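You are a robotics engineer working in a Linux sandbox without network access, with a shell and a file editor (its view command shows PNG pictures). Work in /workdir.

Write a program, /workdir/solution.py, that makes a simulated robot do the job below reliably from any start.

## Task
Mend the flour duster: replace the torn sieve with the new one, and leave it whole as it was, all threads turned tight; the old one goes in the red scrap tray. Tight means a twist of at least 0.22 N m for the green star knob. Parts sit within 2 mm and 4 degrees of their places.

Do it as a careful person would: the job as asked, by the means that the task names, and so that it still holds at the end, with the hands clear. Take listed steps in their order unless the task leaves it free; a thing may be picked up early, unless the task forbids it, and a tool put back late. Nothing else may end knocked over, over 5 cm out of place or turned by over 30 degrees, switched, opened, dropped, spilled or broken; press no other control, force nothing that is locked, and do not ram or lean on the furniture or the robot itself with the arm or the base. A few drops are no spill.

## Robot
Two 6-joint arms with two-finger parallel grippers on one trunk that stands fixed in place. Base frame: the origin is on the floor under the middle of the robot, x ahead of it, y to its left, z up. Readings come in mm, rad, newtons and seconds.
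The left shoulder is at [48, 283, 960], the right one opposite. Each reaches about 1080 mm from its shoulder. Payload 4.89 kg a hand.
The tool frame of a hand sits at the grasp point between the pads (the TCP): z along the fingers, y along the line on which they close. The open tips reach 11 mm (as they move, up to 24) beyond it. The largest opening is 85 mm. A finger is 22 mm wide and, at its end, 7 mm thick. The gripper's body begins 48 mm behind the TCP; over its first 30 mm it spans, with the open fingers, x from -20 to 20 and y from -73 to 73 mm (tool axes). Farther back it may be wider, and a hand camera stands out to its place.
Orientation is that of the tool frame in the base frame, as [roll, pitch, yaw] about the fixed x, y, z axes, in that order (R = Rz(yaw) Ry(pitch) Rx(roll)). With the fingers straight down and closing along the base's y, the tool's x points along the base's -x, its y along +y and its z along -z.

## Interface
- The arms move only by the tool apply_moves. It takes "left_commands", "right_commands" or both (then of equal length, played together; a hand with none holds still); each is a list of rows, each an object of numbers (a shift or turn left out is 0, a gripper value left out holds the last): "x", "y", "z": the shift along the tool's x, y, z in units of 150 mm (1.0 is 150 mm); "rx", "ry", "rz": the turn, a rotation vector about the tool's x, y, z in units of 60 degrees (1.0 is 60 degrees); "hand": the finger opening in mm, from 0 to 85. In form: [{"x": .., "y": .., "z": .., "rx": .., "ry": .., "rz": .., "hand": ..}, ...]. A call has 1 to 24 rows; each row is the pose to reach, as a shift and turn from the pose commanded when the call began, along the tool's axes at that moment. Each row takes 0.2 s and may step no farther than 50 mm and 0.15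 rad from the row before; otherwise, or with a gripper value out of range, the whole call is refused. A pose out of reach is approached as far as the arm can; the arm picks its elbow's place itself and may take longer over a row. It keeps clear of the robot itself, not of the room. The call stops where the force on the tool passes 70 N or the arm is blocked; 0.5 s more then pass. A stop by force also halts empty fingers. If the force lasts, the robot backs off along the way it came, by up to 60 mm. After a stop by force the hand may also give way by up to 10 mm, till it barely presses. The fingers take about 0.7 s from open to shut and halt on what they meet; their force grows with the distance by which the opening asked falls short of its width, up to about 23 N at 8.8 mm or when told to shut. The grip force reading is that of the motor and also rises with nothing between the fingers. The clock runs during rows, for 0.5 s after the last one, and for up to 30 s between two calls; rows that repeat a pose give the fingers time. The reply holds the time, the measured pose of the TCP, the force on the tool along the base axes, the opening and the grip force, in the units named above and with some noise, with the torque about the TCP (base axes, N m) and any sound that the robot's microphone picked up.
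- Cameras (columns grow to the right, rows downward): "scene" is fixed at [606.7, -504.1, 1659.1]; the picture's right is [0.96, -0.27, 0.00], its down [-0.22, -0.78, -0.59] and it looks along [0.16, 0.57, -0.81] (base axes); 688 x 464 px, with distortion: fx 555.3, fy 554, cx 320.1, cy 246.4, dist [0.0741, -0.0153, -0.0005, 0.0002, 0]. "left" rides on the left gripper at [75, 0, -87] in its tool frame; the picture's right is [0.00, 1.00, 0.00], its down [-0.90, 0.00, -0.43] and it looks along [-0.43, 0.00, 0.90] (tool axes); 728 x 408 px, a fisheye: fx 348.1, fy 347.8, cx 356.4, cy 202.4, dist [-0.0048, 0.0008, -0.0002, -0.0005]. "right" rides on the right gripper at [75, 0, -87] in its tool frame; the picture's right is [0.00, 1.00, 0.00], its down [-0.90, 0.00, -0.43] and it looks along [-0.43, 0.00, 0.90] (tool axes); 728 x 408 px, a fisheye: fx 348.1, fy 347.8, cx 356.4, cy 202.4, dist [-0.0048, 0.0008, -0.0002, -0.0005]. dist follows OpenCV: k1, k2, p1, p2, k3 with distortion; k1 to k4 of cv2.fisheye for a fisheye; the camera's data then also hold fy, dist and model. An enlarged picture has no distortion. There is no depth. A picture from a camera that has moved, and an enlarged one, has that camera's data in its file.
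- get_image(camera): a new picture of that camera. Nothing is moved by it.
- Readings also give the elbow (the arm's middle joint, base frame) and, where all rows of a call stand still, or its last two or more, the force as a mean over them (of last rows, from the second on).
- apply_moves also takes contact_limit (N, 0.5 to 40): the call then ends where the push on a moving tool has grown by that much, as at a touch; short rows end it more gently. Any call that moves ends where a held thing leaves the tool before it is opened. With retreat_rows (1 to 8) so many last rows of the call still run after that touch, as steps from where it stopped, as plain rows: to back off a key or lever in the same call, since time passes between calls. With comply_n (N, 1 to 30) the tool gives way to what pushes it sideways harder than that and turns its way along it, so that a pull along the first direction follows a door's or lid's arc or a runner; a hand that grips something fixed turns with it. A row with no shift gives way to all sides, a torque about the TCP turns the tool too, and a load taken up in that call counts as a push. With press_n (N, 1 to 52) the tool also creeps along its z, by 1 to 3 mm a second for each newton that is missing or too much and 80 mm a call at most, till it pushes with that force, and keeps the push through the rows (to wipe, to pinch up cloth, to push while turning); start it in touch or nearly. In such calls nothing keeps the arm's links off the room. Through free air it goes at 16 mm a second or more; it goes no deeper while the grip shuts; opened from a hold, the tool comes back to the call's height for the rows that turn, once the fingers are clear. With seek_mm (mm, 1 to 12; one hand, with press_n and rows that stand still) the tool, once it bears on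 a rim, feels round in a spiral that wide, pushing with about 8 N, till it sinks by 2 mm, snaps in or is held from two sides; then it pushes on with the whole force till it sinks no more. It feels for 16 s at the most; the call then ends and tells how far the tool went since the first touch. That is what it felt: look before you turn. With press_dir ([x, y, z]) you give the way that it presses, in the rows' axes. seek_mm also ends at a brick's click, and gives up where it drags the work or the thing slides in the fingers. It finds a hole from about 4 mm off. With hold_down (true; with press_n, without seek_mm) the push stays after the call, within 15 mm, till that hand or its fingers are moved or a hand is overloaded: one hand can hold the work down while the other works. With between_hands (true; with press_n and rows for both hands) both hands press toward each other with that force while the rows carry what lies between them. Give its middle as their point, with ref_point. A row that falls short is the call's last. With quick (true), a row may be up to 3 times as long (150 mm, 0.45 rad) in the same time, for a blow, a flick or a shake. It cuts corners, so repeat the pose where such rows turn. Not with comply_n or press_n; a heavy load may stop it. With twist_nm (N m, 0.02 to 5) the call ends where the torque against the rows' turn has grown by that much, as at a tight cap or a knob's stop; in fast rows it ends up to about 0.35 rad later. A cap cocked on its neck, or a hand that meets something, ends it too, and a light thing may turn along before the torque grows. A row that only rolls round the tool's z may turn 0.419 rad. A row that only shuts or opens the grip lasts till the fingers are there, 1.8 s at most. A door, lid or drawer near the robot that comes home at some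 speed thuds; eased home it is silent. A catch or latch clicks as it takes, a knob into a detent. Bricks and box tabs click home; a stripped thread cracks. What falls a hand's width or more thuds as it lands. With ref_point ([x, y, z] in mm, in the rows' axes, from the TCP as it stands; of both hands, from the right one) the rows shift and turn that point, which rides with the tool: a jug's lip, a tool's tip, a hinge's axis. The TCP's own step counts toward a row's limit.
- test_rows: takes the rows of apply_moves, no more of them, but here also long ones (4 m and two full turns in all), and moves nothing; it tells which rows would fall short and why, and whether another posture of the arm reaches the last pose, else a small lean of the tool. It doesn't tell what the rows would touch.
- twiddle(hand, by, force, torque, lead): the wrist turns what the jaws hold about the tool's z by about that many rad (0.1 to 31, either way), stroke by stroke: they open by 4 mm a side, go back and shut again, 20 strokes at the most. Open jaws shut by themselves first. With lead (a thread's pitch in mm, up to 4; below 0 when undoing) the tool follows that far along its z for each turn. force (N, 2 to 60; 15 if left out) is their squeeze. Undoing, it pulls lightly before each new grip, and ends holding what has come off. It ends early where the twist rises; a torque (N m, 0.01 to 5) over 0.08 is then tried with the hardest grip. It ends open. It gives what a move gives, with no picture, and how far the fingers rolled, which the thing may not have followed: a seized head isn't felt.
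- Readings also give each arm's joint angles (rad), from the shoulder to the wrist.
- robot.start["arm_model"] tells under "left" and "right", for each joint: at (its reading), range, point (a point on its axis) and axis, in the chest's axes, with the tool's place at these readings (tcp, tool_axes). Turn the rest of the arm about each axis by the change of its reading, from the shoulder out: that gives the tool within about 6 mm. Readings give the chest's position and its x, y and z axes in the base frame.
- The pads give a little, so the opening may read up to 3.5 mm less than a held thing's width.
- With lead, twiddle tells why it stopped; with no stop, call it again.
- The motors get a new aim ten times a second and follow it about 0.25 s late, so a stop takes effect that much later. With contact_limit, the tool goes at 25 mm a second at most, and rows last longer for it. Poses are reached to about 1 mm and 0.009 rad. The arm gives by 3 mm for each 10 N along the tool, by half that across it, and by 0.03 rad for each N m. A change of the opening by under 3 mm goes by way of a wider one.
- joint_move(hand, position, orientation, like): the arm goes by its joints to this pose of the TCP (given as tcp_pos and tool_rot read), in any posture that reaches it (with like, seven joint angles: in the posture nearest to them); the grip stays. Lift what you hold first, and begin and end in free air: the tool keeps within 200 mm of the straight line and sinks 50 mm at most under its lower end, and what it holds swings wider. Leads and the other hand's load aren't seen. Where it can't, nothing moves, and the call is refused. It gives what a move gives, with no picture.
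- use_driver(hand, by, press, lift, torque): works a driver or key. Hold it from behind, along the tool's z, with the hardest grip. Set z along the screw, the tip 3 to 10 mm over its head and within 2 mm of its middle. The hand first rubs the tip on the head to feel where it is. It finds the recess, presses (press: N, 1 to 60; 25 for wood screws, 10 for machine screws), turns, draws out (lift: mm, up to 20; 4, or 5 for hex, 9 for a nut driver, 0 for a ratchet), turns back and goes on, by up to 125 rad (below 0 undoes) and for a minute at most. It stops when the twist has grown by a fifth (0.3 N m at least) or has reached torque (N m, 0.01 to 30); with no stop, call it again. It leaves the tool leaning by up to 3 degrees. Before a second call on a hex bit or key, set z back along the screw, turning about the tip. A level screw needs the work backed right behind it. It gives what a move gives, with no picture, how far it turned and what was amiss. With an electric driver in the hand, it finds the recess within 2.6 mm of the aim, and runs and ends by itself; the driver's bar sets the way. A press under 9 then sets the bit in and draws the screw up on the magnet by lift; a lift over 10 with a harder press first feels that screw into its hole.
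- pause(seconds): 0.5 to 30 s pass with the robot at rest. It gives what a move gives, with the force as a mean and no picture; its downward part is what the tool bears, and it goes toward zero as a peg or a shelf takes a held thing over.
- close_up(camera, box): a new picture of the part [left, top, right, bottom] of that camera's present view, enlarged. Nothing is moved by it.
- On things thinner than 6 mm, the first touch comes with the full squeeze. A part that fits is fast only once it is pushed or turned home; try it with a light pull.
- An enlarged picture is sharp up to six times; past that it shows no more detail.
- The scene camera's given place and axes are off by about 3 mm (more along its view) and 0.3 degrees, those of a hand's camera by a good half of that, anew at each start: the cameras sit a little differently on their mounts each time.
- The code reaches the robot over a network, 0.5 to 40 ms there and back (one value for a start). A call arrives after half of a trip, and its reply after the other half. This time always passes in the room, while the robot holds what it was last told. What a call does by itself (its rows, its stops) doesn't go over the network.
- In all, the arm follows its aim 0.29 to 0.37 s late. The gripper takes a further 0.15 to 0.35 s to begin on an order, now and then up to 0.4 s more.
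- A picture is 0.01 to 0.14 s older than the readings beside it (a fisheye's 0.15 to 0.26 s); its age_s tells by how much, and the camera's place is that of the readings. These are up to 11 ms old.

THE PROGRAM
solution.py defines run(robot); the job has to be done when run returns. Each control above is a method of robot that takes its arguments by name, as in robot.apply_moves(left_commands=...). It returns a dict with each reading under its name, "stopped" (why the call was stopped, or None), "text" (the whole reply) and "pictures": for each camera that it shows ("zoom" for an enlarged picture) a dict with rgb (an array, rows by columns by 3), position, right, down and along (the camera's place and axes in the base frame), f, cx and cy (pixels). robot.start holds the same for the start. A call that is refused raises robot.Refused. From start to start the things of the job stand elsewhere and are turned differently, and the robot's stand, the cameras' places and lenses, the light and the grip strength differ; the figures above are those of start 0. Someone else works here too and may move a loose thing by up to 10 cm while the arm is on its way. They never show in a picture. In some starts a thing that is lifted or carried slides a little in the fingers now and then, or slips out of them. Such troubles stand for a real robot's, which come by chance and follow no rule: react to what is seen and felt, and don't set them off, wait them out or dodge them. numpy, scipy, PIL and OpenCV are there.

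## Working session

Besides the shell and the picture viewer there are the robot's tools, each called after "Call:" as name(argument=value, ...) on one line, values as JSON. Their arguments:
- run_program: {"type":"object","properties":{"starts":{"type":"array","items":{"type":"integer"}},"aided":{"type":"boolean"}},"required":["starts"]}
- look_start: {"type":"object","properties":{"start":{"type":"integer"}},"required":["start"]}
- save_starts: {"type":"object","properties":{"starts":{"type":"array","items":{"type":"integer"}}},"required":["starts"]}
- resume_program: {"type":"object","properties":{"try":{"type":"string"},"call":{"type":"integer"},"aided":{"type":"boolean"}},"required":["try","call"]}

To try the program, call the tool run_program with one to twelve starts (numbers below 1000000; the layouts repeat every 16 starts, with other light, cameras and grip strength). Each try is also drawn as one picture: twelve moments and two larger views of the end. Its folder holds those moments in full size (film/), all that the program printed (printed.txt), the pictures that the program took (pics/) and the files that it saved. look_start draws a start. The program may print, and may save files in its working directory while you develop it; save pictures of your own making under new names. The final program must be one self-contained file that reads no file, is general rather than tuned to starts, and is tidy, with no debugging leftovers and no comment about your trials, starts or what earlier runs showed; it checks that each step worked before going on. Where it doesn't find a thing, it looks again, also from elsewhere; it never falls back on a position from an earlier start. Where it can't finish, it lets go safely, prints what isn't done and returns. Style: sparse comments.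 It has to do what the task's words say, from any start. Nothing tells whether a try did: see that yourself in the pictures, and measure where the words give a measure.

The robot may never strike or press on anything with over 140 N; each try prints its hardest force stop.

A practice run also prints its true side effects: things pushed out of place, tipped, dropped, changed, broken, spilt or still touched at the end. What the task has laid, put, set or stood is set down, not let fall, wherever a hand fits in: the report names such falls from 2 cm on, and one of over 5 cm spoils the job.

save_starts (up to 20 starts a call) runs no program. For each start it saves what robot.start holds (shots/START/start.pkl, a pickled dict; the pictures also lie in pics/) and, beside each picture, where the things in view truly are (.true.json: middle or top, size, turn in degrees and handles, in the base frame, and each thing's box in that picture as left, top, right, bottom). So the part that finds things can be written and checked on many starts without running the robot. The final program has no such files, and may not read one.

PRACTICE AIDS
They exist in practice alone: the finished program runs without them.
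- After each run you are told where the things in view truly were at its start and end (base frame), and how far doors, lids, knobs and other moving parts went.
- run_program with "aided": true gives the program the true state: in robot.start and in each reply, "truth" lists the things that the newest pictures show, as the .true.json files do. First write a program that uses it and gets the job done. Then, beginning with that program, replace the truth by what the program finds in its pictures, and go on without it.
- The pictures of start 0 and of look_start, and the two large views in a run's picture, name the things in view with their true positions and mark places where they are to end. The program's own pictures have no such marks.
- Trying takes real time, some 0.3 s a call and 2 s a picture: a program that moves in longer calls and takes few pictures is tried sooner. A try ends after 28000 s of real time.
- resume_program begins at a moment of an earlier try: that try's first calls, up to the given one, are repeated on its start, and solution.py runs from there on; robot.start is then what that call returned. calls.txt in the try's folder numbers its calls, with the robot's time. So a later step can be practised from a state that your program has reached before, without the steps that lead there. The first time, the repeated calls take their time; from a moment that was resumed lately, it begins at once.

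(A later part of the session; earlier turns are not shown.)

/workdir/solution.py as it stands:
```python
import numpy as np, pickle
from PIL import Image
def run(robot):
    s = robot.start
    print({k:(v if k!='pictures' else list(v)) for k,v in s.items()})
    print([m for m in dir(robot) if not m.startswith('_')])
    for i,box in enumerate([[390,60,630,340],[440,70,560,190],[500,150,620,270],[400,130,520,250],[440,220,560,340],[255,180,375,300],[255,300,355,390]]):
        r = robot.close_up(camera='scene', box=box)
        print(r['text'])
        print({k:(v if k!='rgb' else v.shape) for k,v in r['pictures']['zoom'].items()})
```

View /tmp/sc0.png

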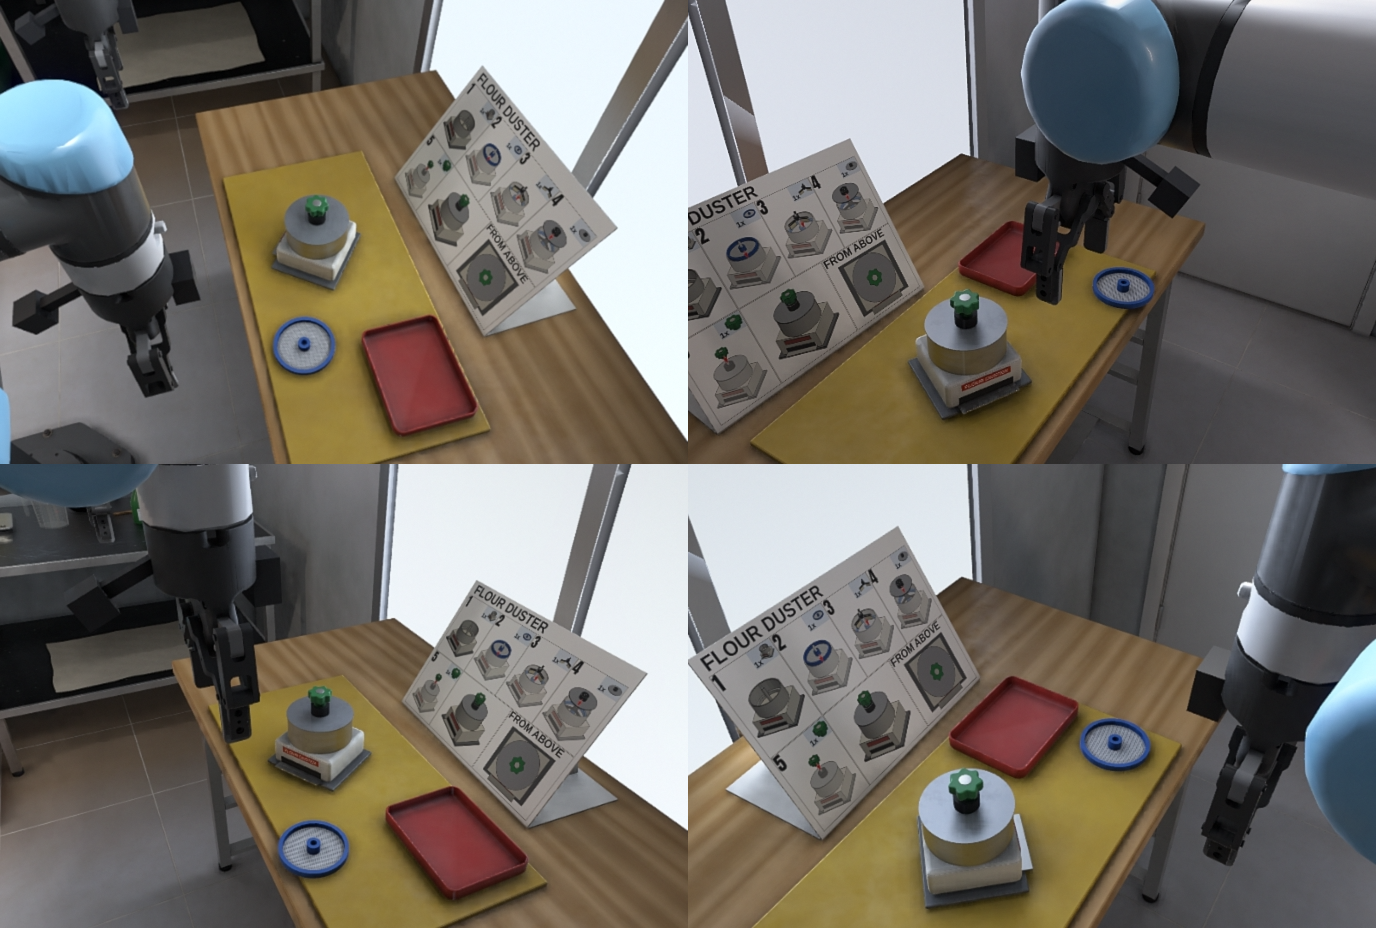

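View /tmp/sc1.png

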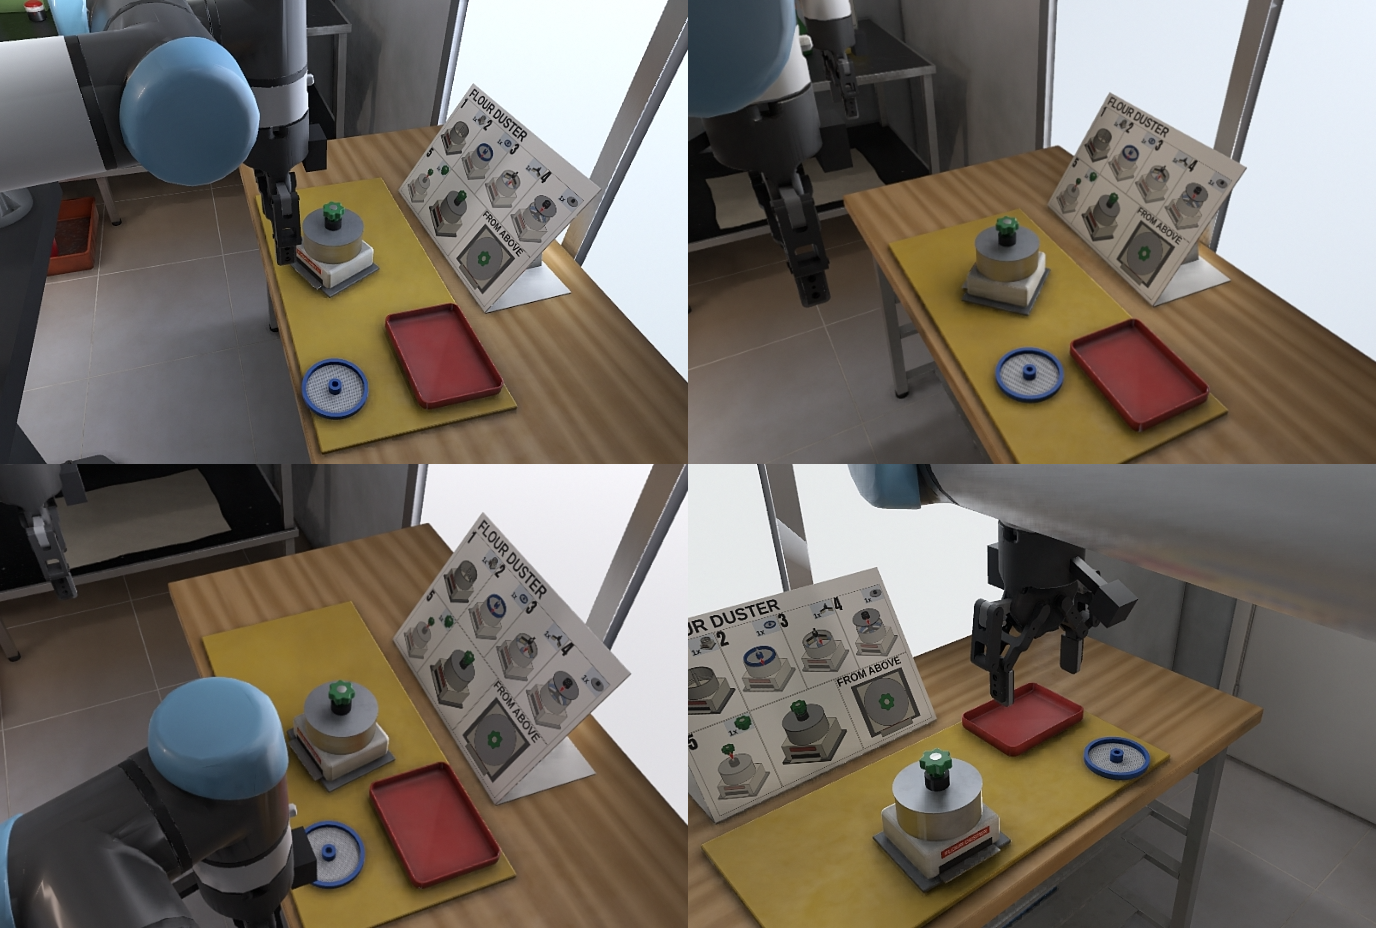

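View /tmp/sc2.png

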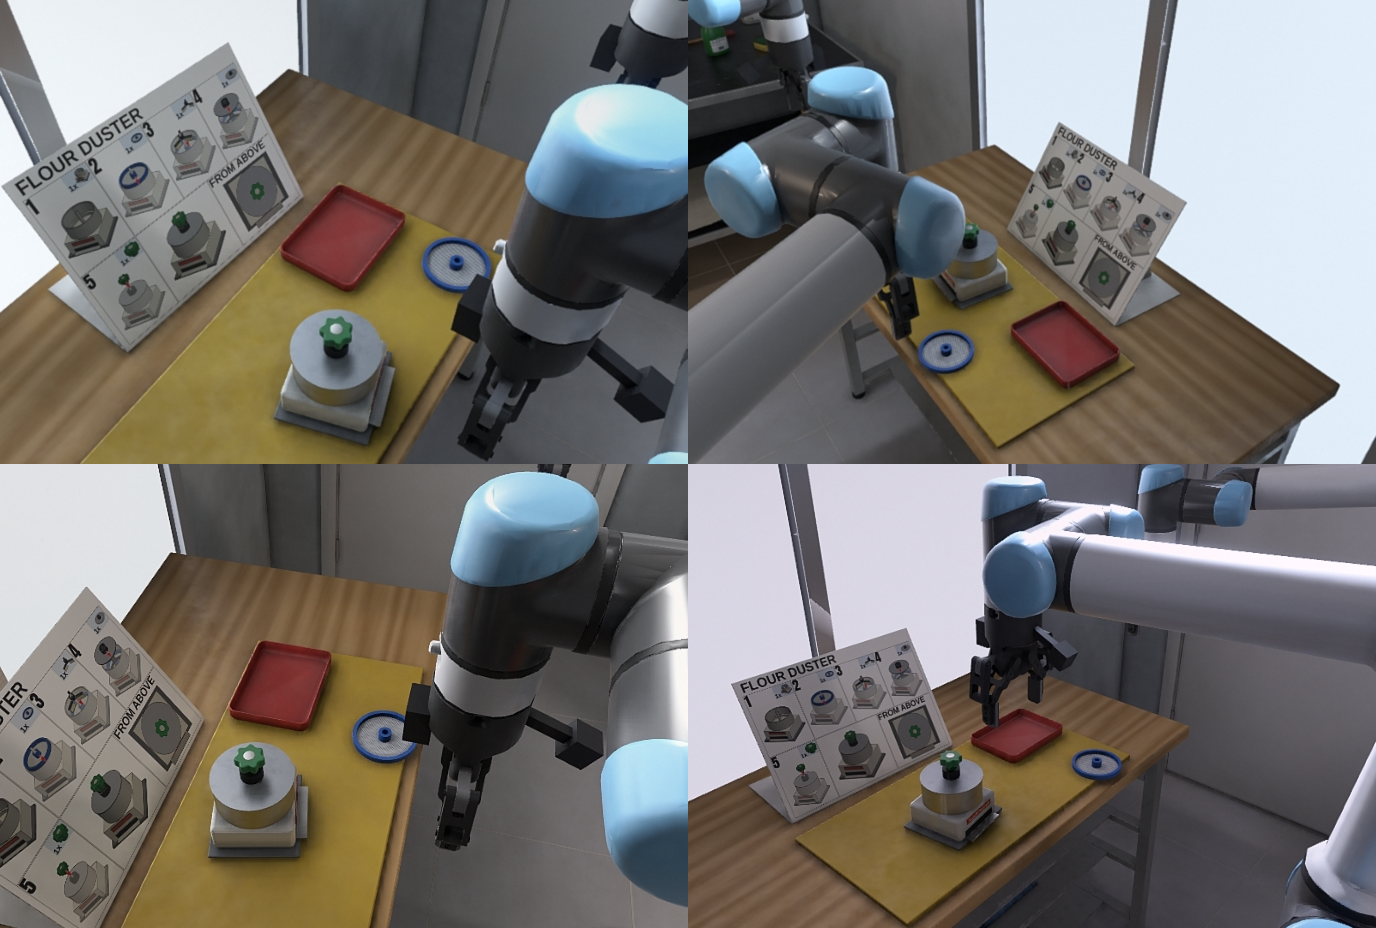

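View /tmp/sc3.png

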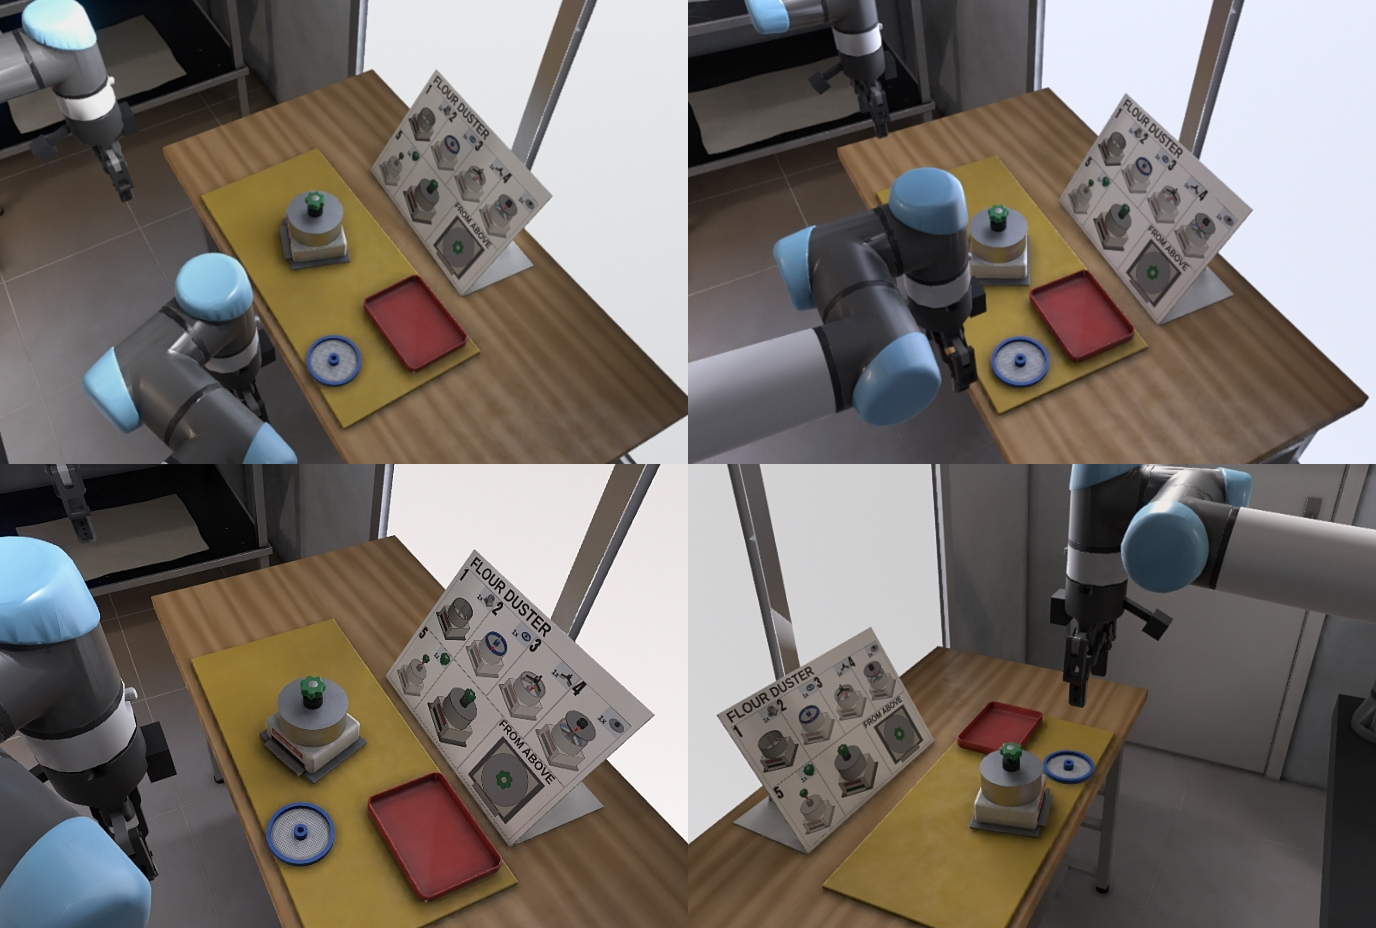

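```bash
mkdir -p /workdir/dev; cd /workdir; cat > dev/lib0.py <<'EOF'
import numpy as np, pickle, time, cv2
from scipy.spatial.transform import Rotation as Rot
np.set_printoptions(precision=2, suppress=True, linewidth=160)
DOWN = np.diag([-1.0, 1.0, -1.0])
def orient(yaw=0.0, tilt=0.0):
    return Rot.from_euler('z', yaw).as_matrix() @ Rot.from_euler('y', -tilt).as_matrix() @ DOWN
class Bot:
    def __init__(s, robot):
        s.robot = robot; s.last = dict(robot.start); s.truth = {}
        s.note(robot.start)
    def note(s, r):
        s.last.update(r)
        for t in r.get('truth') or []: s.truth[t['name']] = t
        return r
    def call(s, name, **k):
        t0=time.time()
        r = s.note(getattr(s.robot, name)(**k))
        s.dt=time.time()-t0
        return r
    def pos(s, h): return np.array(s.last[h+'_tcp_pos'], float)
    def R(s, h): return Rot.from_euler('xyz', s.last[h+'_tool_rot']).as_matrix()
    def show(s, h, tag=''):
        l=s.last
        print(tag, 't',l['t'],'p',l[h+'_tcp_pos'],'r',l[h+'_tool_rot'],'F',l[h+'_wrist_force'],'T',l[h+'_wrist_torque'],'open',l[h+'_opening'],l[h+'_finger_force'],'stop',l.get('stopped'), 'pics', list(l.get('pictures',{})), 'dt %.1f'%s.dt)
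    def move(s, h, p=None, R=None, hand=None, step=40, **k):
        p0, R0 = s.pos(h), s.R(h)
        p = p0 if p is None else np.array(p, float); R = R0 if R is None else R
        n = int(max(1, np.ceil(np.linalg.norm(p-p0)/step), np.ceil(np.linalg.norm(Rot.from_matrix(R0.T@R).as_rotvec())/0.14)))
        while n > 0:
            p0, R0 = s.pos(h), s.R(h)
            d = R0.T@(p-p0); w = Rot.from_matrix(R0.T@R).as_rotvec()
            m = min(n, 24); rows = []
            for i in range(1, m+1):
                row = dict(zip(('x','y','z','rx','ry','rz'), map(float, np.r_[d*i/n/150, w*i/n/(np.pi/3)])))
                if hand is not None: row['hand'] = hand
                rows.append(row)
            r = s.call('apply_moves', **{h+'_commands': rows}, **k)
            n -= m
            if r['stopped']: break
        return r
    def grip(s, h, w):
        return s.call('apply_moves', **{h+'_commands': [{'hand': w}]*3})
    def T(s, name):
        t = s.truth[name]; return np.array(t.get('centre', t.get('top')), float)
    def showtruth(s):
        for t in s.last.get('truth') or []: print('     ', {k:v for k,v in t.items() if k!='box'})
EOF
cat > dev/e1.py <<'EOF'
def run(robot):
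    b = Bot(robot); h='left'
    k = b.T('green star knob')
    b.move(h, [k[0]+60, k[1]-30, 1080], orient(0, 0.7)); b.show(h)
    b.call('get_image', camera=h)
    b.call('close_up', camera=h, box=[180,100,540,340])
    b.move(h, [k[0], k[1], 960], orient()); b.show(h)
    r=b.call('get_image', camera=h); b.show(h)
    b.move(h, [k[0], k[1], 900], orient(), hand=60); b.show(h)
    r=b.grip(h, 0); b.show(h); print(r['text'])
    r=b.call('twiddle', hand=h, by=-3.0, force=20, lead=-1.5); print(r['text']); print(r.keys())
    r=b.call('get_image', camera='scene'); b.showtruth()
    r=b.call('twiddle', hand=h, by=-6.28, force=20, lead=-1.5); print(r['text']); b.show(h)
    r=b.call('get_image', camera='scene'); b.showtruth()
    r=b.call('twiddle', hand=h, by=-6.28, force=20, lead=-1.5); print(r['text']); b.show(h)
    r=b.call('get_image', camera='scene'); b.showtruth()
EOF
cat dev/lib0.py dev/e1.py > solution.py
```

```text
(no output)
```

Call:
run_program(starts=[0], aided=true)

```text
start 0: the program ran to its end; ended at 108 s after 13 calls; force stops 0; side effects: none; picture: runs/003_start0/film.png
truly, at the start (base frame, mm): flour duster middle [776.0, 133.0, 821.0], turned -129.0 degrees; new sieve middle [701.0, -68.0, 759.0], turned -72.0 degrees; duster cover middle [780.0, 129.0, 863.0], turned -129.0 degrees; green star knob middle [780.0, 129.0, 889.0], turned -129.0 degrees; red scrap tray top [873.0, -173.0, 753.0], turned -90.0 degrees
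truly, at the end (base frame, mm): flour duster middle [776.0, 133.0, 821.0], turned -129.0 degrees; new sieve middle [701.0, -68.0, 759.0], turned -72.0 degrees; duster cover middle [780.0, 129.0, 863.0], turned -129.0 degrees; green star knob middle [780.0, 129.0, 893.0], turned 43.0 degrees; red scrap tray top [873.0, -173.0, 753.0], turned -90.0 degrees; yellow parts board middle [794.0, 48.0, 745.0], turned -90.0 degrees; flour duster leaflet middle [1111.0, 80.0, 873.0], turned -88.0 degrees; red scrap tray middle [873.0, -173.0, 762.0], turned -90.0 degrees
[680.0, 330.0, 10.0], 'yaw': -90.0, 'tilt': 0, 'foot_top_z': [740.0, 750.0]}
      {'name': 'flour duster leaflet', 'centre': [1111.0, 80.0, 873.0], 'size': [420.0, 193.0, 265.0], 'yaw': -88.0, 'tilt': 0, 'foot_top_z': [740.0, 1005.0]}
      {'name': 'red scrap tray', 'centre': [873.0, -173.0, 762.0], 'size': [190.0, 145.0, 25.0], 'yaw': -90.0, 'tilt': 0, 'foot_top_z': [750.0, 775.0]}
t: 108.3
left_tcp_pos: [779.8, 129.1, 906.1]
left_tool_rot: [3.121, 0.005, -2.255]
left_wrist_force: [0.7, -0.3, -0.3]
left_mean force: [0.01, -0.07, 0.04]
left_wrist_torque: [0.0, 0.04, 0.01]
left_opening: 62.0
left_finger_force: 0.0
left_joint angles: [0.215, 0.768, 0.0, 1.105, 1.855, 1.585, 1.101]
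left_elbow: [346.6, 352.6, 1267.0]
right_tcp_pos: [518.6, -212.9, 1147.9]
right_tool_rot: [3.142, 0.0, -3.142]
right_wrist_force: [-0.1, 0.0, -0.3]
right_mean force: [0.12, -0.01, -0.08]
right_wrist_torque: [0.0, -0.01, 0.01]
right_opening: 85.2
right_finger_force: 0.0
right_joint angles: [0.155, -0.016, 0.0, 1.574, 1.559, 1.571, 0.155]
right_elbow: [52.3, -414.3, 1385.1]
chest position: [-0.0, -0.2, 960.0]
chest axes: [[1.0, 0.0, 0.0], [0.0, 1.0, 0.0], [0.0, 0.0, 1.0]]
fingers rolled: -6.283
strokes: 4
 t 108.3 p [779.8, 129.1, 906.1] r [3.121, 0.005, -2.255] F [0.7, -0.3, -0.3] T [0.0, 0.04, 0.01] open 62.0 0.0 stop None pics [] dt 54.1
      {'name': 'flour duster', 'centre': [776.0, 133.0, 821.0], 'size': [150.0, 146.0, 142.0], 'yaw': -129.0, 'tilt': 0, 'foot_top_z': [750.0, 892.0]}
      {'name': 'new sieve', 'centre': [701.0, -68.0, 759.0], 'size': [110.0, 110.0, 18.0], 'yaw': -72.0, 'tilt': 0, 'foot_top_z': [750.0, 768.0]}
      {'name': 'duster cover', 'centre': [780.0, 129.0, 863.0], 'size': [122.0, 122.0, 26.0], 'yaw': -129.0, 'tilt': 0, 'foot_top_z': [850.0, 876.0]}
      {'name': 'green star knob', 'centre': [780.0, 129.0, 893.0], 'size': [42.0, 41.0, 27.0], 'yaw': 43.0, 'tilt': 0, 'foot_top_z': [879.0, 906.0]}
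      {'name': 'red scrap tray', 'top': [873.0, -173.0, 753.0], 'size': [176.0, 132.0], 'yaw': -90.0}
      {'name': 'yellow parts board', 'centre': [794.0, 48.0, 745.0], 'size': [680.0, 330.0, 10.0], 'yaw': -90.0, 'tilt': 0, 'foot_top_z': [740.0, 750.0]}
      {'name': 'flour duster leaflet', 'centre': [1111.0, 80.0, 873.0], 'size': [420.0, 193.0, 265.0], 'yaw': -88.0, 'tilt': 0, 'foot_top_z': [740.0, 1005.0]}
      {'name': 'red scrap tray', 'centre': [873.0, -173.0, 762.0], 'size': [190.0, 145.0, 25.0], 'yaw': -90.0, 'tilt': 0, 'foot_top_z': [750.0, 775.0]}
```

```bash
cd /workdir; d=$(ls -d runs/* | tail -1); echo $d; cat $d/printed.txt; cat $d/calls.txt; ls $d/pics
```

```text
runs/003_start0
 t 2.9 p [842.8, 100.6, 1078.1] r [3.14, 0.698, 3.138] F [-0.5, 0.0, -0.2] T [0.0, 0.01, 0.0] open 85.2 0.0 stop None pics [] dt 1.4
 t 4.7 p [777.3, 125.4, 961.3] r [-3.138, 0.002, -3.134] F [0.3, 0.5, 0.3] T [0.03, 0.03, 0.01] open 85.2 0.0 stop None pics [] dt 0.9
 t 4.7 p [777.3, 125.4, 961.3] r [-3.138, 0.002, -3.134] F [0.3, 0.5, 0.3] T [0.03, 0.03, 0.01] open 85.2 0.0 stop None pics ['left'] dt 1.4
 t 6.5 p [780.2, 131.9, 900.9] r [-3.14, 0.0, 3.14] F [0.3, 0.6, -0.1] T [-0.02, -0.01, -0.03] open 60.3 0.1 stop None pics [] dt 0.9
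 t 8.9 p [780.2, 129.3, 901.6] r [-3.136, 0.003, 3.138] F [0.5, -8.4, 2.7] T [-0.13, 0.04, 0.06] open 40.8 22.5 stop None pics [] dt 4.3
t: 8.9
left_tcp_pos: [780.2, 129.3, 901.6]
left_tool_rot: [-3.136, 0.003, 3.138]
left_wrist_force: [0.5, -8.4, 2.7]
left_mean force: [1.27, -6.02, 1.06]
left_wrist_torque: [-0.13, 0.04, 0.06]
left_opening: 40.8
left_finger_force: 22.5
left_joint angles: [0.208, 0.759, 0.0, 1.138, 1.901, 1.566, 0.204]
left_elbow: [347.6, 353.2, 1271.4]
right_tcp_pos: [518.6, -213.1, 1147.8]
right_tool_rot: [3.142, 0.0, -3.142]
right_wrist_force: [-0.4, 0.0, -0.1]
right_mean force: [-0.04, -0.03, 0.14]
right_wrist_torque: [0.0, -0.01, -0.01]
right_opening: 85.2
right_finger_force: 0.1
right_joint angles: [0.155, -0.016, 0.0, 1.574, 1.559, 1.571, 0.155]
right_elbow: [52.3, -414.3, 1385.1]
left joints allow a turn about the tool's z of: [3.142, -2.793]
chest position: [-0.0, -0.4, 960.0]
chest axes: [[1.0, 0.0, 0.0], [0.0, 1.0, 0.0002], [0.0, -0.0002, 1.0]]
t: 32.7
left_tcp_pos: [780.0, 129.3, 902.2]
left_tool_rot: [-3.138, 0.002, -2.243]
left_wrist_force: [0.4, -0.1, 0.3]
left_mean force: [-0.03, -0.01, -0.06]
left_wrist_torque: [-0.01, -0.02, 0.02]
left_opening: 60.7
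left_finger_force: 0.1
left_joint angles: [0.211, 0.759, 0.0, 1.136, 1.897, 1.573, 1.11]
left_elbow: [344.2, 351.4, 1265.2]
right_tcp_pos: [518.6, -212.9, 1147.9]
right_tool_rot: [3.142, 0.0, -3.142]
right_wrist_force: [-0.1, -0.6, 0.5]
right_mean force: [-0.04, 0.07, 0.09]
right_wrist_torque: [-0.01, -0.01, 0.0]
right_opening: 85.2
right_finger_force: 0.1
right_joint angles: [0.155, -0.016, 0.0, 1.574, 1.559, 1.571, 0.155]
right_elbow: [52.3, -414.3, 1385.1]
chest position: [-0.0, -0.2, 960.0]
chest axes: [[1.0, 0.0, 0.0], [0.0, 1.0, 0.0], [0.0, 0.0, 1.0]]
fingers rolled: -3.002
strokes: 3
dict_keys(['stopped', 'text', 't', 'left_tcp_pos', 'left_tool_rot', 'left_wrist_force', 'left_mean force', 'left_wrist_torque', 'left_opening', 'left_finger_force', 'left_joint angles', 'left_elbow', 'right_tcp_pos', 'right_tool_rot', 'right_wrist_force', 'right_mean force', 'right_wrist_torque', 'right_opening', 'right_finger_force', 'right_joint angles', 'right_elbow', 'chest position', 'chest axes', 'fingers rolled', 'strokes', 'truth', 'pictures'])
      {'name': 'flour duster', 'centre': [776.0, 133.0, 821.0], 'size': [150.0, 146.0, 142.0], 'yaw': -129.0, 'tilt': 0, 'foot_top_z': [750.0, 892.0]}
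      {'name': 'new sieve', 'centre': [701.0, -68.0, 759.0], 'size': [110.0, 110.0, 18.0], 'yaw': -72.0, 'tilt': 0, 'foot_top_z': [750.0, 768.0]}
      {'name': 'duster cover', 'centre': [780.0, 129.0, 863.0], 'size': [122.0, 122.0, 26.0], 'yaw': -129.0, 'tilt': 0, 'foot_top_z': [850.0, 876.0]}
      {'name': 'green star knob', 'centre': [780.0, 129.0, 890.0], 'size': [42.0, 41.0, 27.0], 'yaw': 43.0, 'tilt': 0, 'foot_top_z': [877.0, 904.0]}
      {'name': 'red scrap tray', 'top': [873.0, -173.0, 753.0], 'size': [176.0, 132.0], 'yaw': -90.0}
      {'name': 'yellow parts board', 'centre': [795.0, 48.0, 745.0], 'size': [680.0, 330.0, 10.0], 'yaw': -90.0, 'tilt': 0, 'foot_top_z': [740.0, 750.0]}
      {'name': 'flour duster leaflet', 'centre': [1111.0, 80.0, 873.0], 'size': [420.0, 193.0, 265.0], 'yaw': -88.0, 'tilt': 0, 'foot_top_z': [740.0, 1005.0]}
      {'name': 'red scrap tray', 'centre': [873.0, -173.0, 762.0], 'size': [190.0, 145.0, 25.0], 'yaw': -90.0, 'tilt': 0, 'foot_top_z': [750.0, 775.0]}
t: 70.3
left_tcp_pos: [779.9, 129.1, 904.6]
left_tool_rot: [3.138, 0.005, -2.246]
left_wrist_force: [0.4, -0.3, -0.2]
left_mean force: [-0.12, -0.01, -0.04]
left_wrist_torque: [-0.01, -0.09, 0.0]
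left_opening: 61.6
left_finger_force: 0.0
left_joint angles: [0.213, 0.759, 0.0, 1.126, 1.885, 1.578, 1.108]
left_elbow: [345.4, 351.6, 1267.0]
right_tcp_pos: [518.6, -212.9, 1147.9]
right_tool_rot: [3.142, 0.0, -3.142]
right_wrist_force: [0.5, -0.6, -0.7]
right_mean force: [-0.07, 0.07, -0.07]
right_wrist_torque: [0.0, 0.0, 0.01]
right_opening: 85.2
right_finger_force: 0.0
right_joint angles: [0.155, -0.016, 0.0, 1.574, 1.559, 1.571, 0.155]
right_elbow: [52.3, -414.3, 1385.1]
chest position: [-0.0, -0.2, 960.0]
chest axes: [[1.0, 0.0, 0.0], [0.0, 1.0, 0.0], [0.0, 0.0, 1.0]]
fingers rolled: -6.283
strokes: 4
 t 70.3 p [779.9, 129.1, 904.6] r [3.138, 0.005, -2.246] F [0.4, -0.3, -0.2] T [-0.01, -0.09, 0.0] open 61.6 0.0 stop None pics [] dt 61.3
      {'name': 'flour duster', 'centre': [776.0, 133.0, 821.0], 'size': [150.0, 146.0, 142.0], 'yaw': -129.0, 'tilt': 0, 'foot_top_z': [750.0, 892.0]}
      {'name': 'new sieve', 'centre': [701.0, -68.0, 759.0], 'size': [110.0, 110.0, 18.0], 'yaw': -72.0, 'tilt': 0, 'foot_top_z': [750.0, 768.0]}
      {'name': 'duster cover', 'centre': [780.0, 129.0, 863.0], 'size': [122.0, 122.0, 26.0], 'yaw': -129.0, 'tilt': 0, 'foot_top_z': [850.0, 876.0]}
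      {'name': 'green star knob', 'centre': [780.0, 129.0, 891.0], 'size': [42.0, 41.0, 27.0], 'yaw': 43.0, 'tilt': 0, 'foot_top_z': [878.0, 905.0]}
      {'name': 'red scrap tray', 'top': [873.0, -173.0, 753.0], 'size': [176.0, 132.0], 'yaw': -90.0}
      {'name': 'yellow parts board', 'centre': [795.0, 48.0, 745.0], 'size': [680.0, 330.0, 10.0], 'yaw': -90.0, 'tilt': 0, 'foot_top_z': [740.0, 750.0]}
      {'name': 'flour duster leaflet', 'centre': [1111.0, 80.0, 873.0], 'size': [420.0, 193.0, 265.0], 'yaw': -88.0, 'tilt': 0, 'foot_top_z': [740.0, 1005.0]}
      {'name': 'red scrap tray', 'centre': [873.0, -173.0, 762.0], 'size': [190.0, 145.0, 25.0], 'yaw': -90.0, 'tilt': 0, 'foot_top_z': [750.0, 775.0]}
t: 108.3
left_tcp_pos: [779.8, 129.1, 906.1]
left_tool_rot: [3.121, 0.005, -2.255]
left_wrist_force: [0.7, -0.3, -0.3]
left_mean force: [0.01, -0.07, 0.04]
left_wrist_torque: [0.0, 0.04, 0.01]
left_opening: 62.0
left_finger_force: 0.0
left_joint angles: [0.215, 0.768, 0.0, 1.105, 1.855, 1.585, 1.101]
left_elbow: [346.6, 352.6, 1267.0]
right_tcp_pos: [518.6, -212.9, 1147.9]
right_tool_rot: [3.142, 0.0, -3.142]
right_wrist_force: [-0.1, 0.0, -0.3]
right_mean force: [0.12, -0.01, -0.08]
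right_wrist_torque: [0.0, -0.01, 0.01]
right_opening: 85.2
right_finger_force: 0.0
right_joint angles: [0.155, -0.016, 0.0, 1.574, 1.559, 1.571, 0.155]
right_elbow: [52.3, -414.3, 1385.1]
chest position: [-0.0, -0.2, 960.0]
chest axes: [[1.0, 0.0, 0.0], [0.0, 1.0, 0.0], [0.0, 0.0, 1.0]]
fingers rolled: -6.283
strokes: 4
 t 108.3 p [779.8, 129.1, 906.1] r [3.121, 0.005, -2.255] F [0.7, -0.3, -0.3] T [0.0, 0.04, 0.01] open 62.0 0.0 stop None pics [] dt 54.1
      {'name': 'flour duster', 'centre': [776.0, 133.0, 821.0], 'size': [150.0, 146.0, 142.0], 'yaw': -129.0, 'tilt': 0, 'foot_top_z': [750.0, 892.0]}
      {'name': 'new sieve', 'centre': [701.0, -68.0, 759.0], 'size': [110.0, 110.0, 18.0], 'yaw': -72.0, 'tilt': 0, 'foot_top_z': [750.0, 768.0]}
      {'name': 'duster cover', 'centre': [780.0, 129.0, 863.0], 'size': [122.0, 122.0, 26.0], 'yaw': -129.0, 'tilt': 0, 'foot_top_z': [850.0, 876.0]}
      {'name': 'green star knob', 'centre': [780.0, 129.0, 893.0], 'size': [42.0, 41.0, 27.0], 'yaw': 43.0, 'tilt': 0, 'foot_top_z': [879.0, 906.0]}
      {'name': 'red scrap tray', 'top': [873.0, -173.0, 753.0], 'size': [176.0, 132.0], 'yaw': -90.0}
      {'name': 'yellow parts board', 'centre': [794.0, 48.0, 745.0], 'size': [680.0, 330.0, 10.0], 'yaw': -90.0, 'tilt': 0, 'foot_top_z': [740.0, 750.0]}
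      {'name': 'flour duster leaflet', 'centre': [1111.0, 80.0, 873.0], 'size': [420.0, 193.0, 265.0], 'yaw': -88.0, 'tilt': 0, 'foot_top_z': [740.0, 1005.0]}
      {'name': 'red scrap tray', 'centre': [873.0, -173.0, 762.0], 'size': [190.0, 145.0, 25.0], 'yaw': -90.0, 'tilt': 0, 'foot_top_z': [750.0, 775.0]}
1 2.9 s apply_moves
2 2.9 s get_image
3 3.0 s close_up
4 4.7 s apply_moves
5 4.8 s get_image
6 6.5 s apply_moves
7 8.9 s apply_moves
8 32.7 s twiddle
9 32.7 s get_image
10 70.3 s twiddle
11 70.3 s get_image
12 108.3 s twiddle
13 108.3 s get_image
000_left.json
000_left.png
000_right.json
000_right.png
000_scene.json
000_scene.png
002_left.json
002_left.png
003_zoom.json
003_zoom.png
005_left.json
005_left.png
011_scene.json
011_scene.png
014_scene.json
014_scene.png
017_scene.json
017_scene.png
```

View /workdir/runs/003_start0/pics/003_zoom.png

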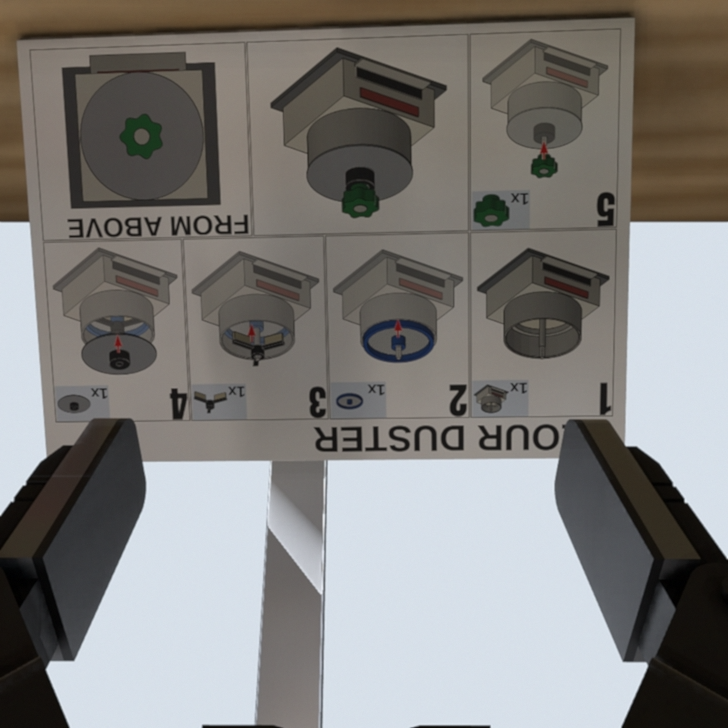

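View /workdir/runs/003_start0/pics/005_left.png

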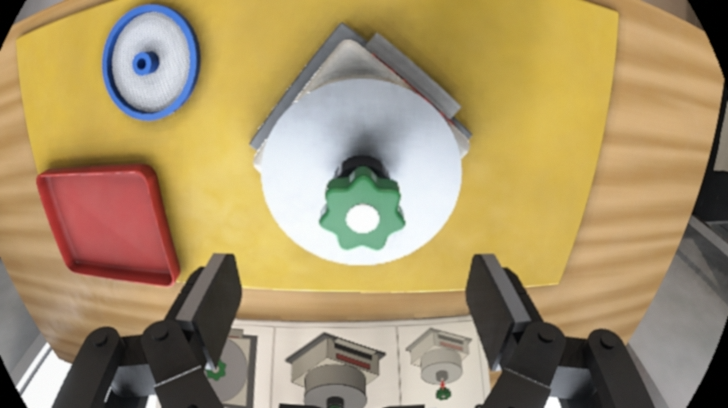

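```bash
cd /workdir; cat > dev/lib0.py <<'EOF'
import numpy as np, pickle, time, cv2
from scipy.spatial.transform import Rotation as Rot
np.set_printoptions(precision=2, suppress=True, linewidth=160)
DOWN = np.diag([-1.0, 1.0, -1.0])
def orient(yaw=0.0, tilt=0.0):
    return Rot.from_euler('z', yaw).as_matrix() @ Rot.from_euler('y', -tilt).as_matrix() @ DOWN
class Bot:
    def __init__(s, robot):
        s.robot = robot; s.last = dict(robot.start); s.truth = {}; s.dt=0
        s.note(robot.start); s.cmd={}
        for h in ('left','right'): s.cmd[h]=(s.pos(h), s.R(h))
    def note(s, r):
        s.last.update(r)
        for t in r.get('truth') or []: s.truth[t['name']] = t
        return r
    def call(s, name, **k):
        t0=time.time()
        r = s.note(getattr(s.robot, name)(**k))
        s.dt=time.time()-t0
        extra=[l for l in r['text'].split('\n') if not l.startswith(('t:','left_','right_','chest','left joints','right joints'))]
        if extra and name not in('close_up',): print('   >>',name,extra)
        return r
    def sync(s,h,wait=0.6):
        if wait: s.call('pause', seconds=wait)
        s.cmd[h]=(s.pos(h), s.R(h))
    def pos(s, h): return np.array(s.last[h+'_tcp_pos'], float)
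    def R(s, h): return Rot.from_euler('xyz', s.last[h+'_tool_rot']).as_matrix()
    def show(s, h, tag=''):
        l=s.last
        print(tag, 't',l['t'],'p',l[h+'_tcp_pos'],'cmd',s.cmd[h][0],'r',l[h+'_tool_rot'],'F',l[h+'_wrist_force'],l.get(h+'_mean force'),'T',l[h+'_wrist_torque'],'open',l[h+'_opening'],l[h+'_finger_force'],'stop',l.get('stopped'), 'dt %.1f'%s.dt)
    def move(s, h, p=None, R=None, hand=None, step=40, hold=0, **k):
        p0, R0 = s.cmd[h]
        p = p0 if p is None else np.array(p, float); R = R0 if R is None else R
        n = int(max(1, np.ceil(np.linalg.norm(p-p0)/step), np.ceil(np.linalg.norm(Rot.from_matrix(R0.T@R).as_rotvec())/0.14)))
        fr = list(np.arange(1,n+1)/n)+[1.0]*hold
        w = Rot.from_matrix(R0.T@R).as_rotvec()
        poses=[(p0+(p-p0)*f, R0@Rot.from_rotvec(w*f).as_matrix()) for f in fr]
        while poses:
            a, A = s.cmd[h]; rows=[]
            for q,Q in poses[:24]:
                row = dict(zip(('x','y','z','rx','ry','rz'), map(float, np.r_[A.T@(q-a)/150, Rot.from_matrix(A.T@Q).as_rotvec()/(np.pi/3)])))
                if hand is not None: row['hand'] = hand
                rows.append(row)
            r = s.call('apply_moves', **{h+'_commands': rows}, **k)
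            s.cmd[h]=poses[:24][-1]; poses=poses[24:]
            if r['stopped']:
                s.sync(h,0); break
        return r
    def grip(s, h, w):
        return s.call('apply_moves', **{h+'_commands': [{'hand': w}]*3})
    def T(s, name):
        t = s.truth[name]; return np.array(t.get('centre', t.get('top')), float)
    def showtruth(s, skip=('yellow','leaflet','tray')):
        for t in s.last.get('truth') or []:
            if not any(x in t['name'] for x in skip): print('     ', {k:v for k,v in t.items() if k!='box'})
EOF
cat > dev/e1.py <<'EOF'
def run(robot):
    b = Bot(robot); h='left'
    r=b.call('twiddle', hand=h, by=-25, force=20, lead=-1.5); b.show(h)
    r=b.call('get_image', camera='scene'); b.showtruth()
    r=b.call('close_up', camera='scene', box=[255,160,375,280])
    r=b.call('get_image', camera=h)
EOF
cat dev/lib0.py dev/e1.py > solution.py
```

```text
(no output)
```

Call:
resume_program(try="runs/003_start0", call=13, aided=true)

```text
start 0: the program ran to its end; ended at 178 s after 4 calls; force stops 0; side effects: none; picture: runs/004_start0/film.png
truly, at the start (base frame, mm): flour duster middle [776.0, 133.0, 821.0], turned -129.0 degrees; new sieve middle [701.0, -68.0, 759.0], turned -72.0 degrees; duster cover middle [780.0, 129.0, 863.0], turned -129.0 degrees; green star knob middle [780.0, 129.0, 889.0], turned -129.0 degrees; red scrap tray top [873.0, -173.0, 753.0], turned -90.0 degrees
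truly, at the end (base frame, mm): flour duster middle [776.0, 133.0, 821.0], turned -129.0 degrees; new sieve middle [701.0, -68.0, 759.0], turned -72.0 degrees; duster cover middle [780.0, 129.0, 863.0], turned -129.0 degrees; green star knob middle [780.0, 129.0, 895.0], turned 135.0 degrees; red scrap tray top [873.0, -173.0, 753.0], turned -90.0 degrees; yellow parts board middle [794.0, 48.0, 745.0], turned -90.0 degrees; flour duster leaflet middle [1111.0, 80.0, 873.0], turned -88.0 degrees; red scrap tray middle [873.0, -173.0, 762.0], turned -90.0 degrees
   >> twiddle ['fingers rolled: -14.137', 'strokes: 6']
 t 178.3 p [781.1, 129.8, 909.4] cmd [780.3 129.3 906.4] r [3.133, 0.021, -0.698] F [-0.6, -0.4, -0.3] [-0.23, 0.08, 0.07] T [0.02, 0.01, 0.03] open 62.6 0.0 stop None dt 109.7
   >> get_image ['taken']
      {'name': 'flour duster', 'centre': [776.0, 133.0, 821.0], 'size': [150.0, 146.0, 142.0], 'yaw': -129.0, 'tilt': 0, 'foot_top_z': [750.0, 892.0]}
      {'name': 'new sieve', 'centre': [701.0, -68.0, 759.0], 'size': [110.0, 110.0, 18.0], 'yaw': -72.0, 'tilt': 0, 'foot_top_z': [750.0, 768.0]}
      {'name': 'duster cover', 'centre': [780.0, 129.0, 863.0], 'size': [122.0, 122.0, 26.0], 'yaw': -129.0, 'tilt': 0, 'foot_top_z': [850.0, 876.0]}
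      {'name': 'green star knob', 'centre': [780.0, 129.0, 895.0], 'size': [42.0, 41.0, 27.0], 'yaw': 135.0, 'tilt': 0, 'foot_top_z': [882.0, 909.0]}
   >> get_image ['taken']
```

```bash
cd /workdir; d=$(ls -d runs/* | tail -1); echo $d; cat $d/calls.txt | tail -5; ls $d/pics
```

```text
runs/004_start0
13 108.3 s get_image
14 178.3 s twiddle
15 178.3 s get_image
16 178.4 s close_up
17 178.4 s get_image
018_scene.json
018_scene.png
021_scene.json
021_scene.png
022_zoom.json
022_zoom.png
023_left.json
023_left.png
```

```bash
cd /workdir; cat >> dev/lib0.py <<'EOF'
    def roll(s, h, ang, dz=0.0, hand=None, step=0.41, **k):
        n=int(np.ceil(abs(ang)/step)); rows=[]
        for i in range(1,n+1):
            row={'rz':float(ang*i/n/(np.pi/3)),'z':float(dz*i/n/150)}
            if hand is not None: row['hand']=hand
            rows.append(row)
        r=s.call('apply_moves', **{h+'_commands': rows}, **k)
        p,R=s.cmd[h]
        s.cmd[h]=(p+R[:,2]*dz, R@Rot.from_rotvec([0,0,ang]).as_matrix())
        if r['stopped']: s.sync(h)
        return r
EOF
cat > dev/e1.py <<'EOF'
def run(robot):
    b = Bot(robot); h='left'
    b.sync(h)
    R=b.cmd[h][1]; yaw=np.arctan2(-R[1,0],-R[0,0]); print(yaw)
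    b.move(h,[780,129,903],orient(yaw), hand=56, hold=2); b.show(h)
    j=b.last['left_joint angles'][6]
    S=12*np.pi/7
    back=(j+2.7)
    back=round(back/(np.pi/7))*np.pi/7
    for i in range(12):
        b.roll(h, back); b.show(h,'back'); print(b.last['left_joint angles'])
        b.call('apply_moves', left_commands=[{'hand':0}]); b.show(h,'grip')
        b.roll(h,-S,dz=-1.25*S/2/np.pi); b.show(h,'turn')
        p=b.cmd[h][0].copy()
        b.move(h,p+[0,0,2],hold=2); b.show(h,'pull')
        b.call('get_image', camera='scene'); print(b.truth['green star knob'])
        if b.last['left_mean force'][2]>-1.5: break
        b.move(h,p,hand=56,hold=2); b.show(h,'open')
        back=S
    b.move(h,p+[0,0,40],step=10); b.show(h,'lift')
    r=b.call('get_image', camera='scene'); b.showtruth()
    r=b.call('close_up', camera='scene', box=[255,140,375,260])
    r=b.call('get_image', camera=h)
EOF
cat dev/lib0.py dev/e1.py > solution.py
```

```text
(no output)
```

Call:
resume_program(try="runs/003_start0", call=13, aided=true)

```text
start 0: the program ran to its end; ended at 122 s after 11 calls; force stops 0; side effects: none; picture: runs/005_start0/film.png
truly, at the start (base frame, mm): flour duster middle [776.0, 133.0, 821.0], turned -129.0 degrees; new sieve middle [701.0, -68.0, 759.0], turned -72.0 degrees; duster cover middle [780.0, 129.0, 863.0], turned -129.0 degrees; green star knob middle [780.0, 129.0, 889.0], turned -129.0 degrees; red scrap tray top [873.0, -173.0, 753.0], turned -90.0 degrees
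truly, at the end (base frame, mm): flour duster middle [776.0, 135.0, 821.0], turned -125.0 degrees; new sieve middle [701.0, -68.0, 759.0], turned -72.0 degrees; duster cover middle [779.0, 131.0, 863.0], turned -123.0 degrees; green star knob middle [780.0, 132.0, 894.0], turned 0.0 degrees; red scrap tray top [873.0, -173.0, 753.0], turned -90.0 degrees; yellow parts board middle [794.0, 48.0, 745.0], turned -90.0 degrees; flour duster leaflet middle [1111.0, 80.0, 873.0], turned -88.0 degrees; red scrap tray middle [873.0, -173.0, 762.0], turned -90.0 degrees
0.8865926535897933
 t 111.5 p [780.0, 129.4, 902.8] cmd [780. 129. 903.] r [3.141, -0.002, -2.257] F [-0.8, 0.2, -0.2] [0.11, 0.25, -0.23] T [-0.05, 0.0, -0.03] open 55.8 0.2 stop None dt 1.1
back t 114.0 p [780.0, 129.5, 902.7] cmd [780. 129. 903.] r [-3.141, 0.005, 0.438] F [0.2, -0.1, 0.7] [0.11, 0.25, -0.23] T [0.0, 0.02, 0.01] open 55.8 0.1 stop None dt 1.5
[0.209, 0.763, 0.0, 1.127, 1.885, 1.567, -2.494]
grip t 116.0 p [780.0, 129.4, 902.8] cmd [780. 129. 903.] r [-3.141, 0.005, 0.436] F [-0.2, 0.0, 0.8] [0.0, -0.05, 0.29] T [0.0, 0.03, -0.02] open 42.0 22.6 stop None dt 2.7
turn t 119.5 p [780.1, 129.2, 903.8] cmd [780.   129.   904.07] r [-3.14, 0.002, -0.456] F [0.3, 2.3, 1.0] [0.0, -0.05, 0.29] T [-0.01, 0.01, -0.03] open 42.0 22.6 stop None dt 12.2
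pull t 120.8 p [780.1, 129.2, 903.8] cmd [780.   129.   906.07] r [-3.14, 0.002, -0.454] F [0.6, 2.4, -1.4] [0.84, 2.67, -1.35] T [-0.02, -0.02, -0.02] open 42.0 22.6 stop None dt 2.8
   >> get_image ['taken']
{'name': 'green star knob', 'centre': [780.0, 129.0, 894.0], 'size': [42.0, 41.0, 27.0], 'yaw': -8.0, 'tilt': 0, 'foot_top_z': [880.0, 907.0]}
lift t 122.3 p [781.4, 129.0, 944.6] cmd [780.   129.   944.07] r [-3.133, -0.011, -0.457] F [-1.5, -1.7, 3.7] [0.84, 2.67, -1.35] T [0.14, -0.08, 0.0] open 30.9 0.0 stop None dt 3.7
   >> get_image ['taken']
      {'name': 'flour duster', 'centre': [776.0, 135.0, 821.0], 'size': [150.0, 146.0, 142.0], 'yaw': -125.0, 'tilt': 0, 'foot_top_z': [750.0, 892.0]}
      {'name': 'new sieve', 'centre': [701.0, -68.0, 759.0], 'size': [110.0, 110.0, 18.0], 'yaw': -72.0, 'tilt': 0, 'foot_top_z': [750.0, 768.0]}
      {'name': 'duster cover', 'centre': [779.0, 131.0, 863.0], 'size': [122.0, 122.0, 26.0], 'yaw': -123.0, 'tilt': 0, 'foot_top_z': [850.0, 876.0]}
      {'name': 'green star knob', 'centre': [780.0, 132.0, 894.0], 'size': [42.0, 41.0, 27.0], 'yaw': 0.0, 'tilt': 0, 'foot_top_z': [880.0, 907.0]}
   >> get_image ['taken']
```

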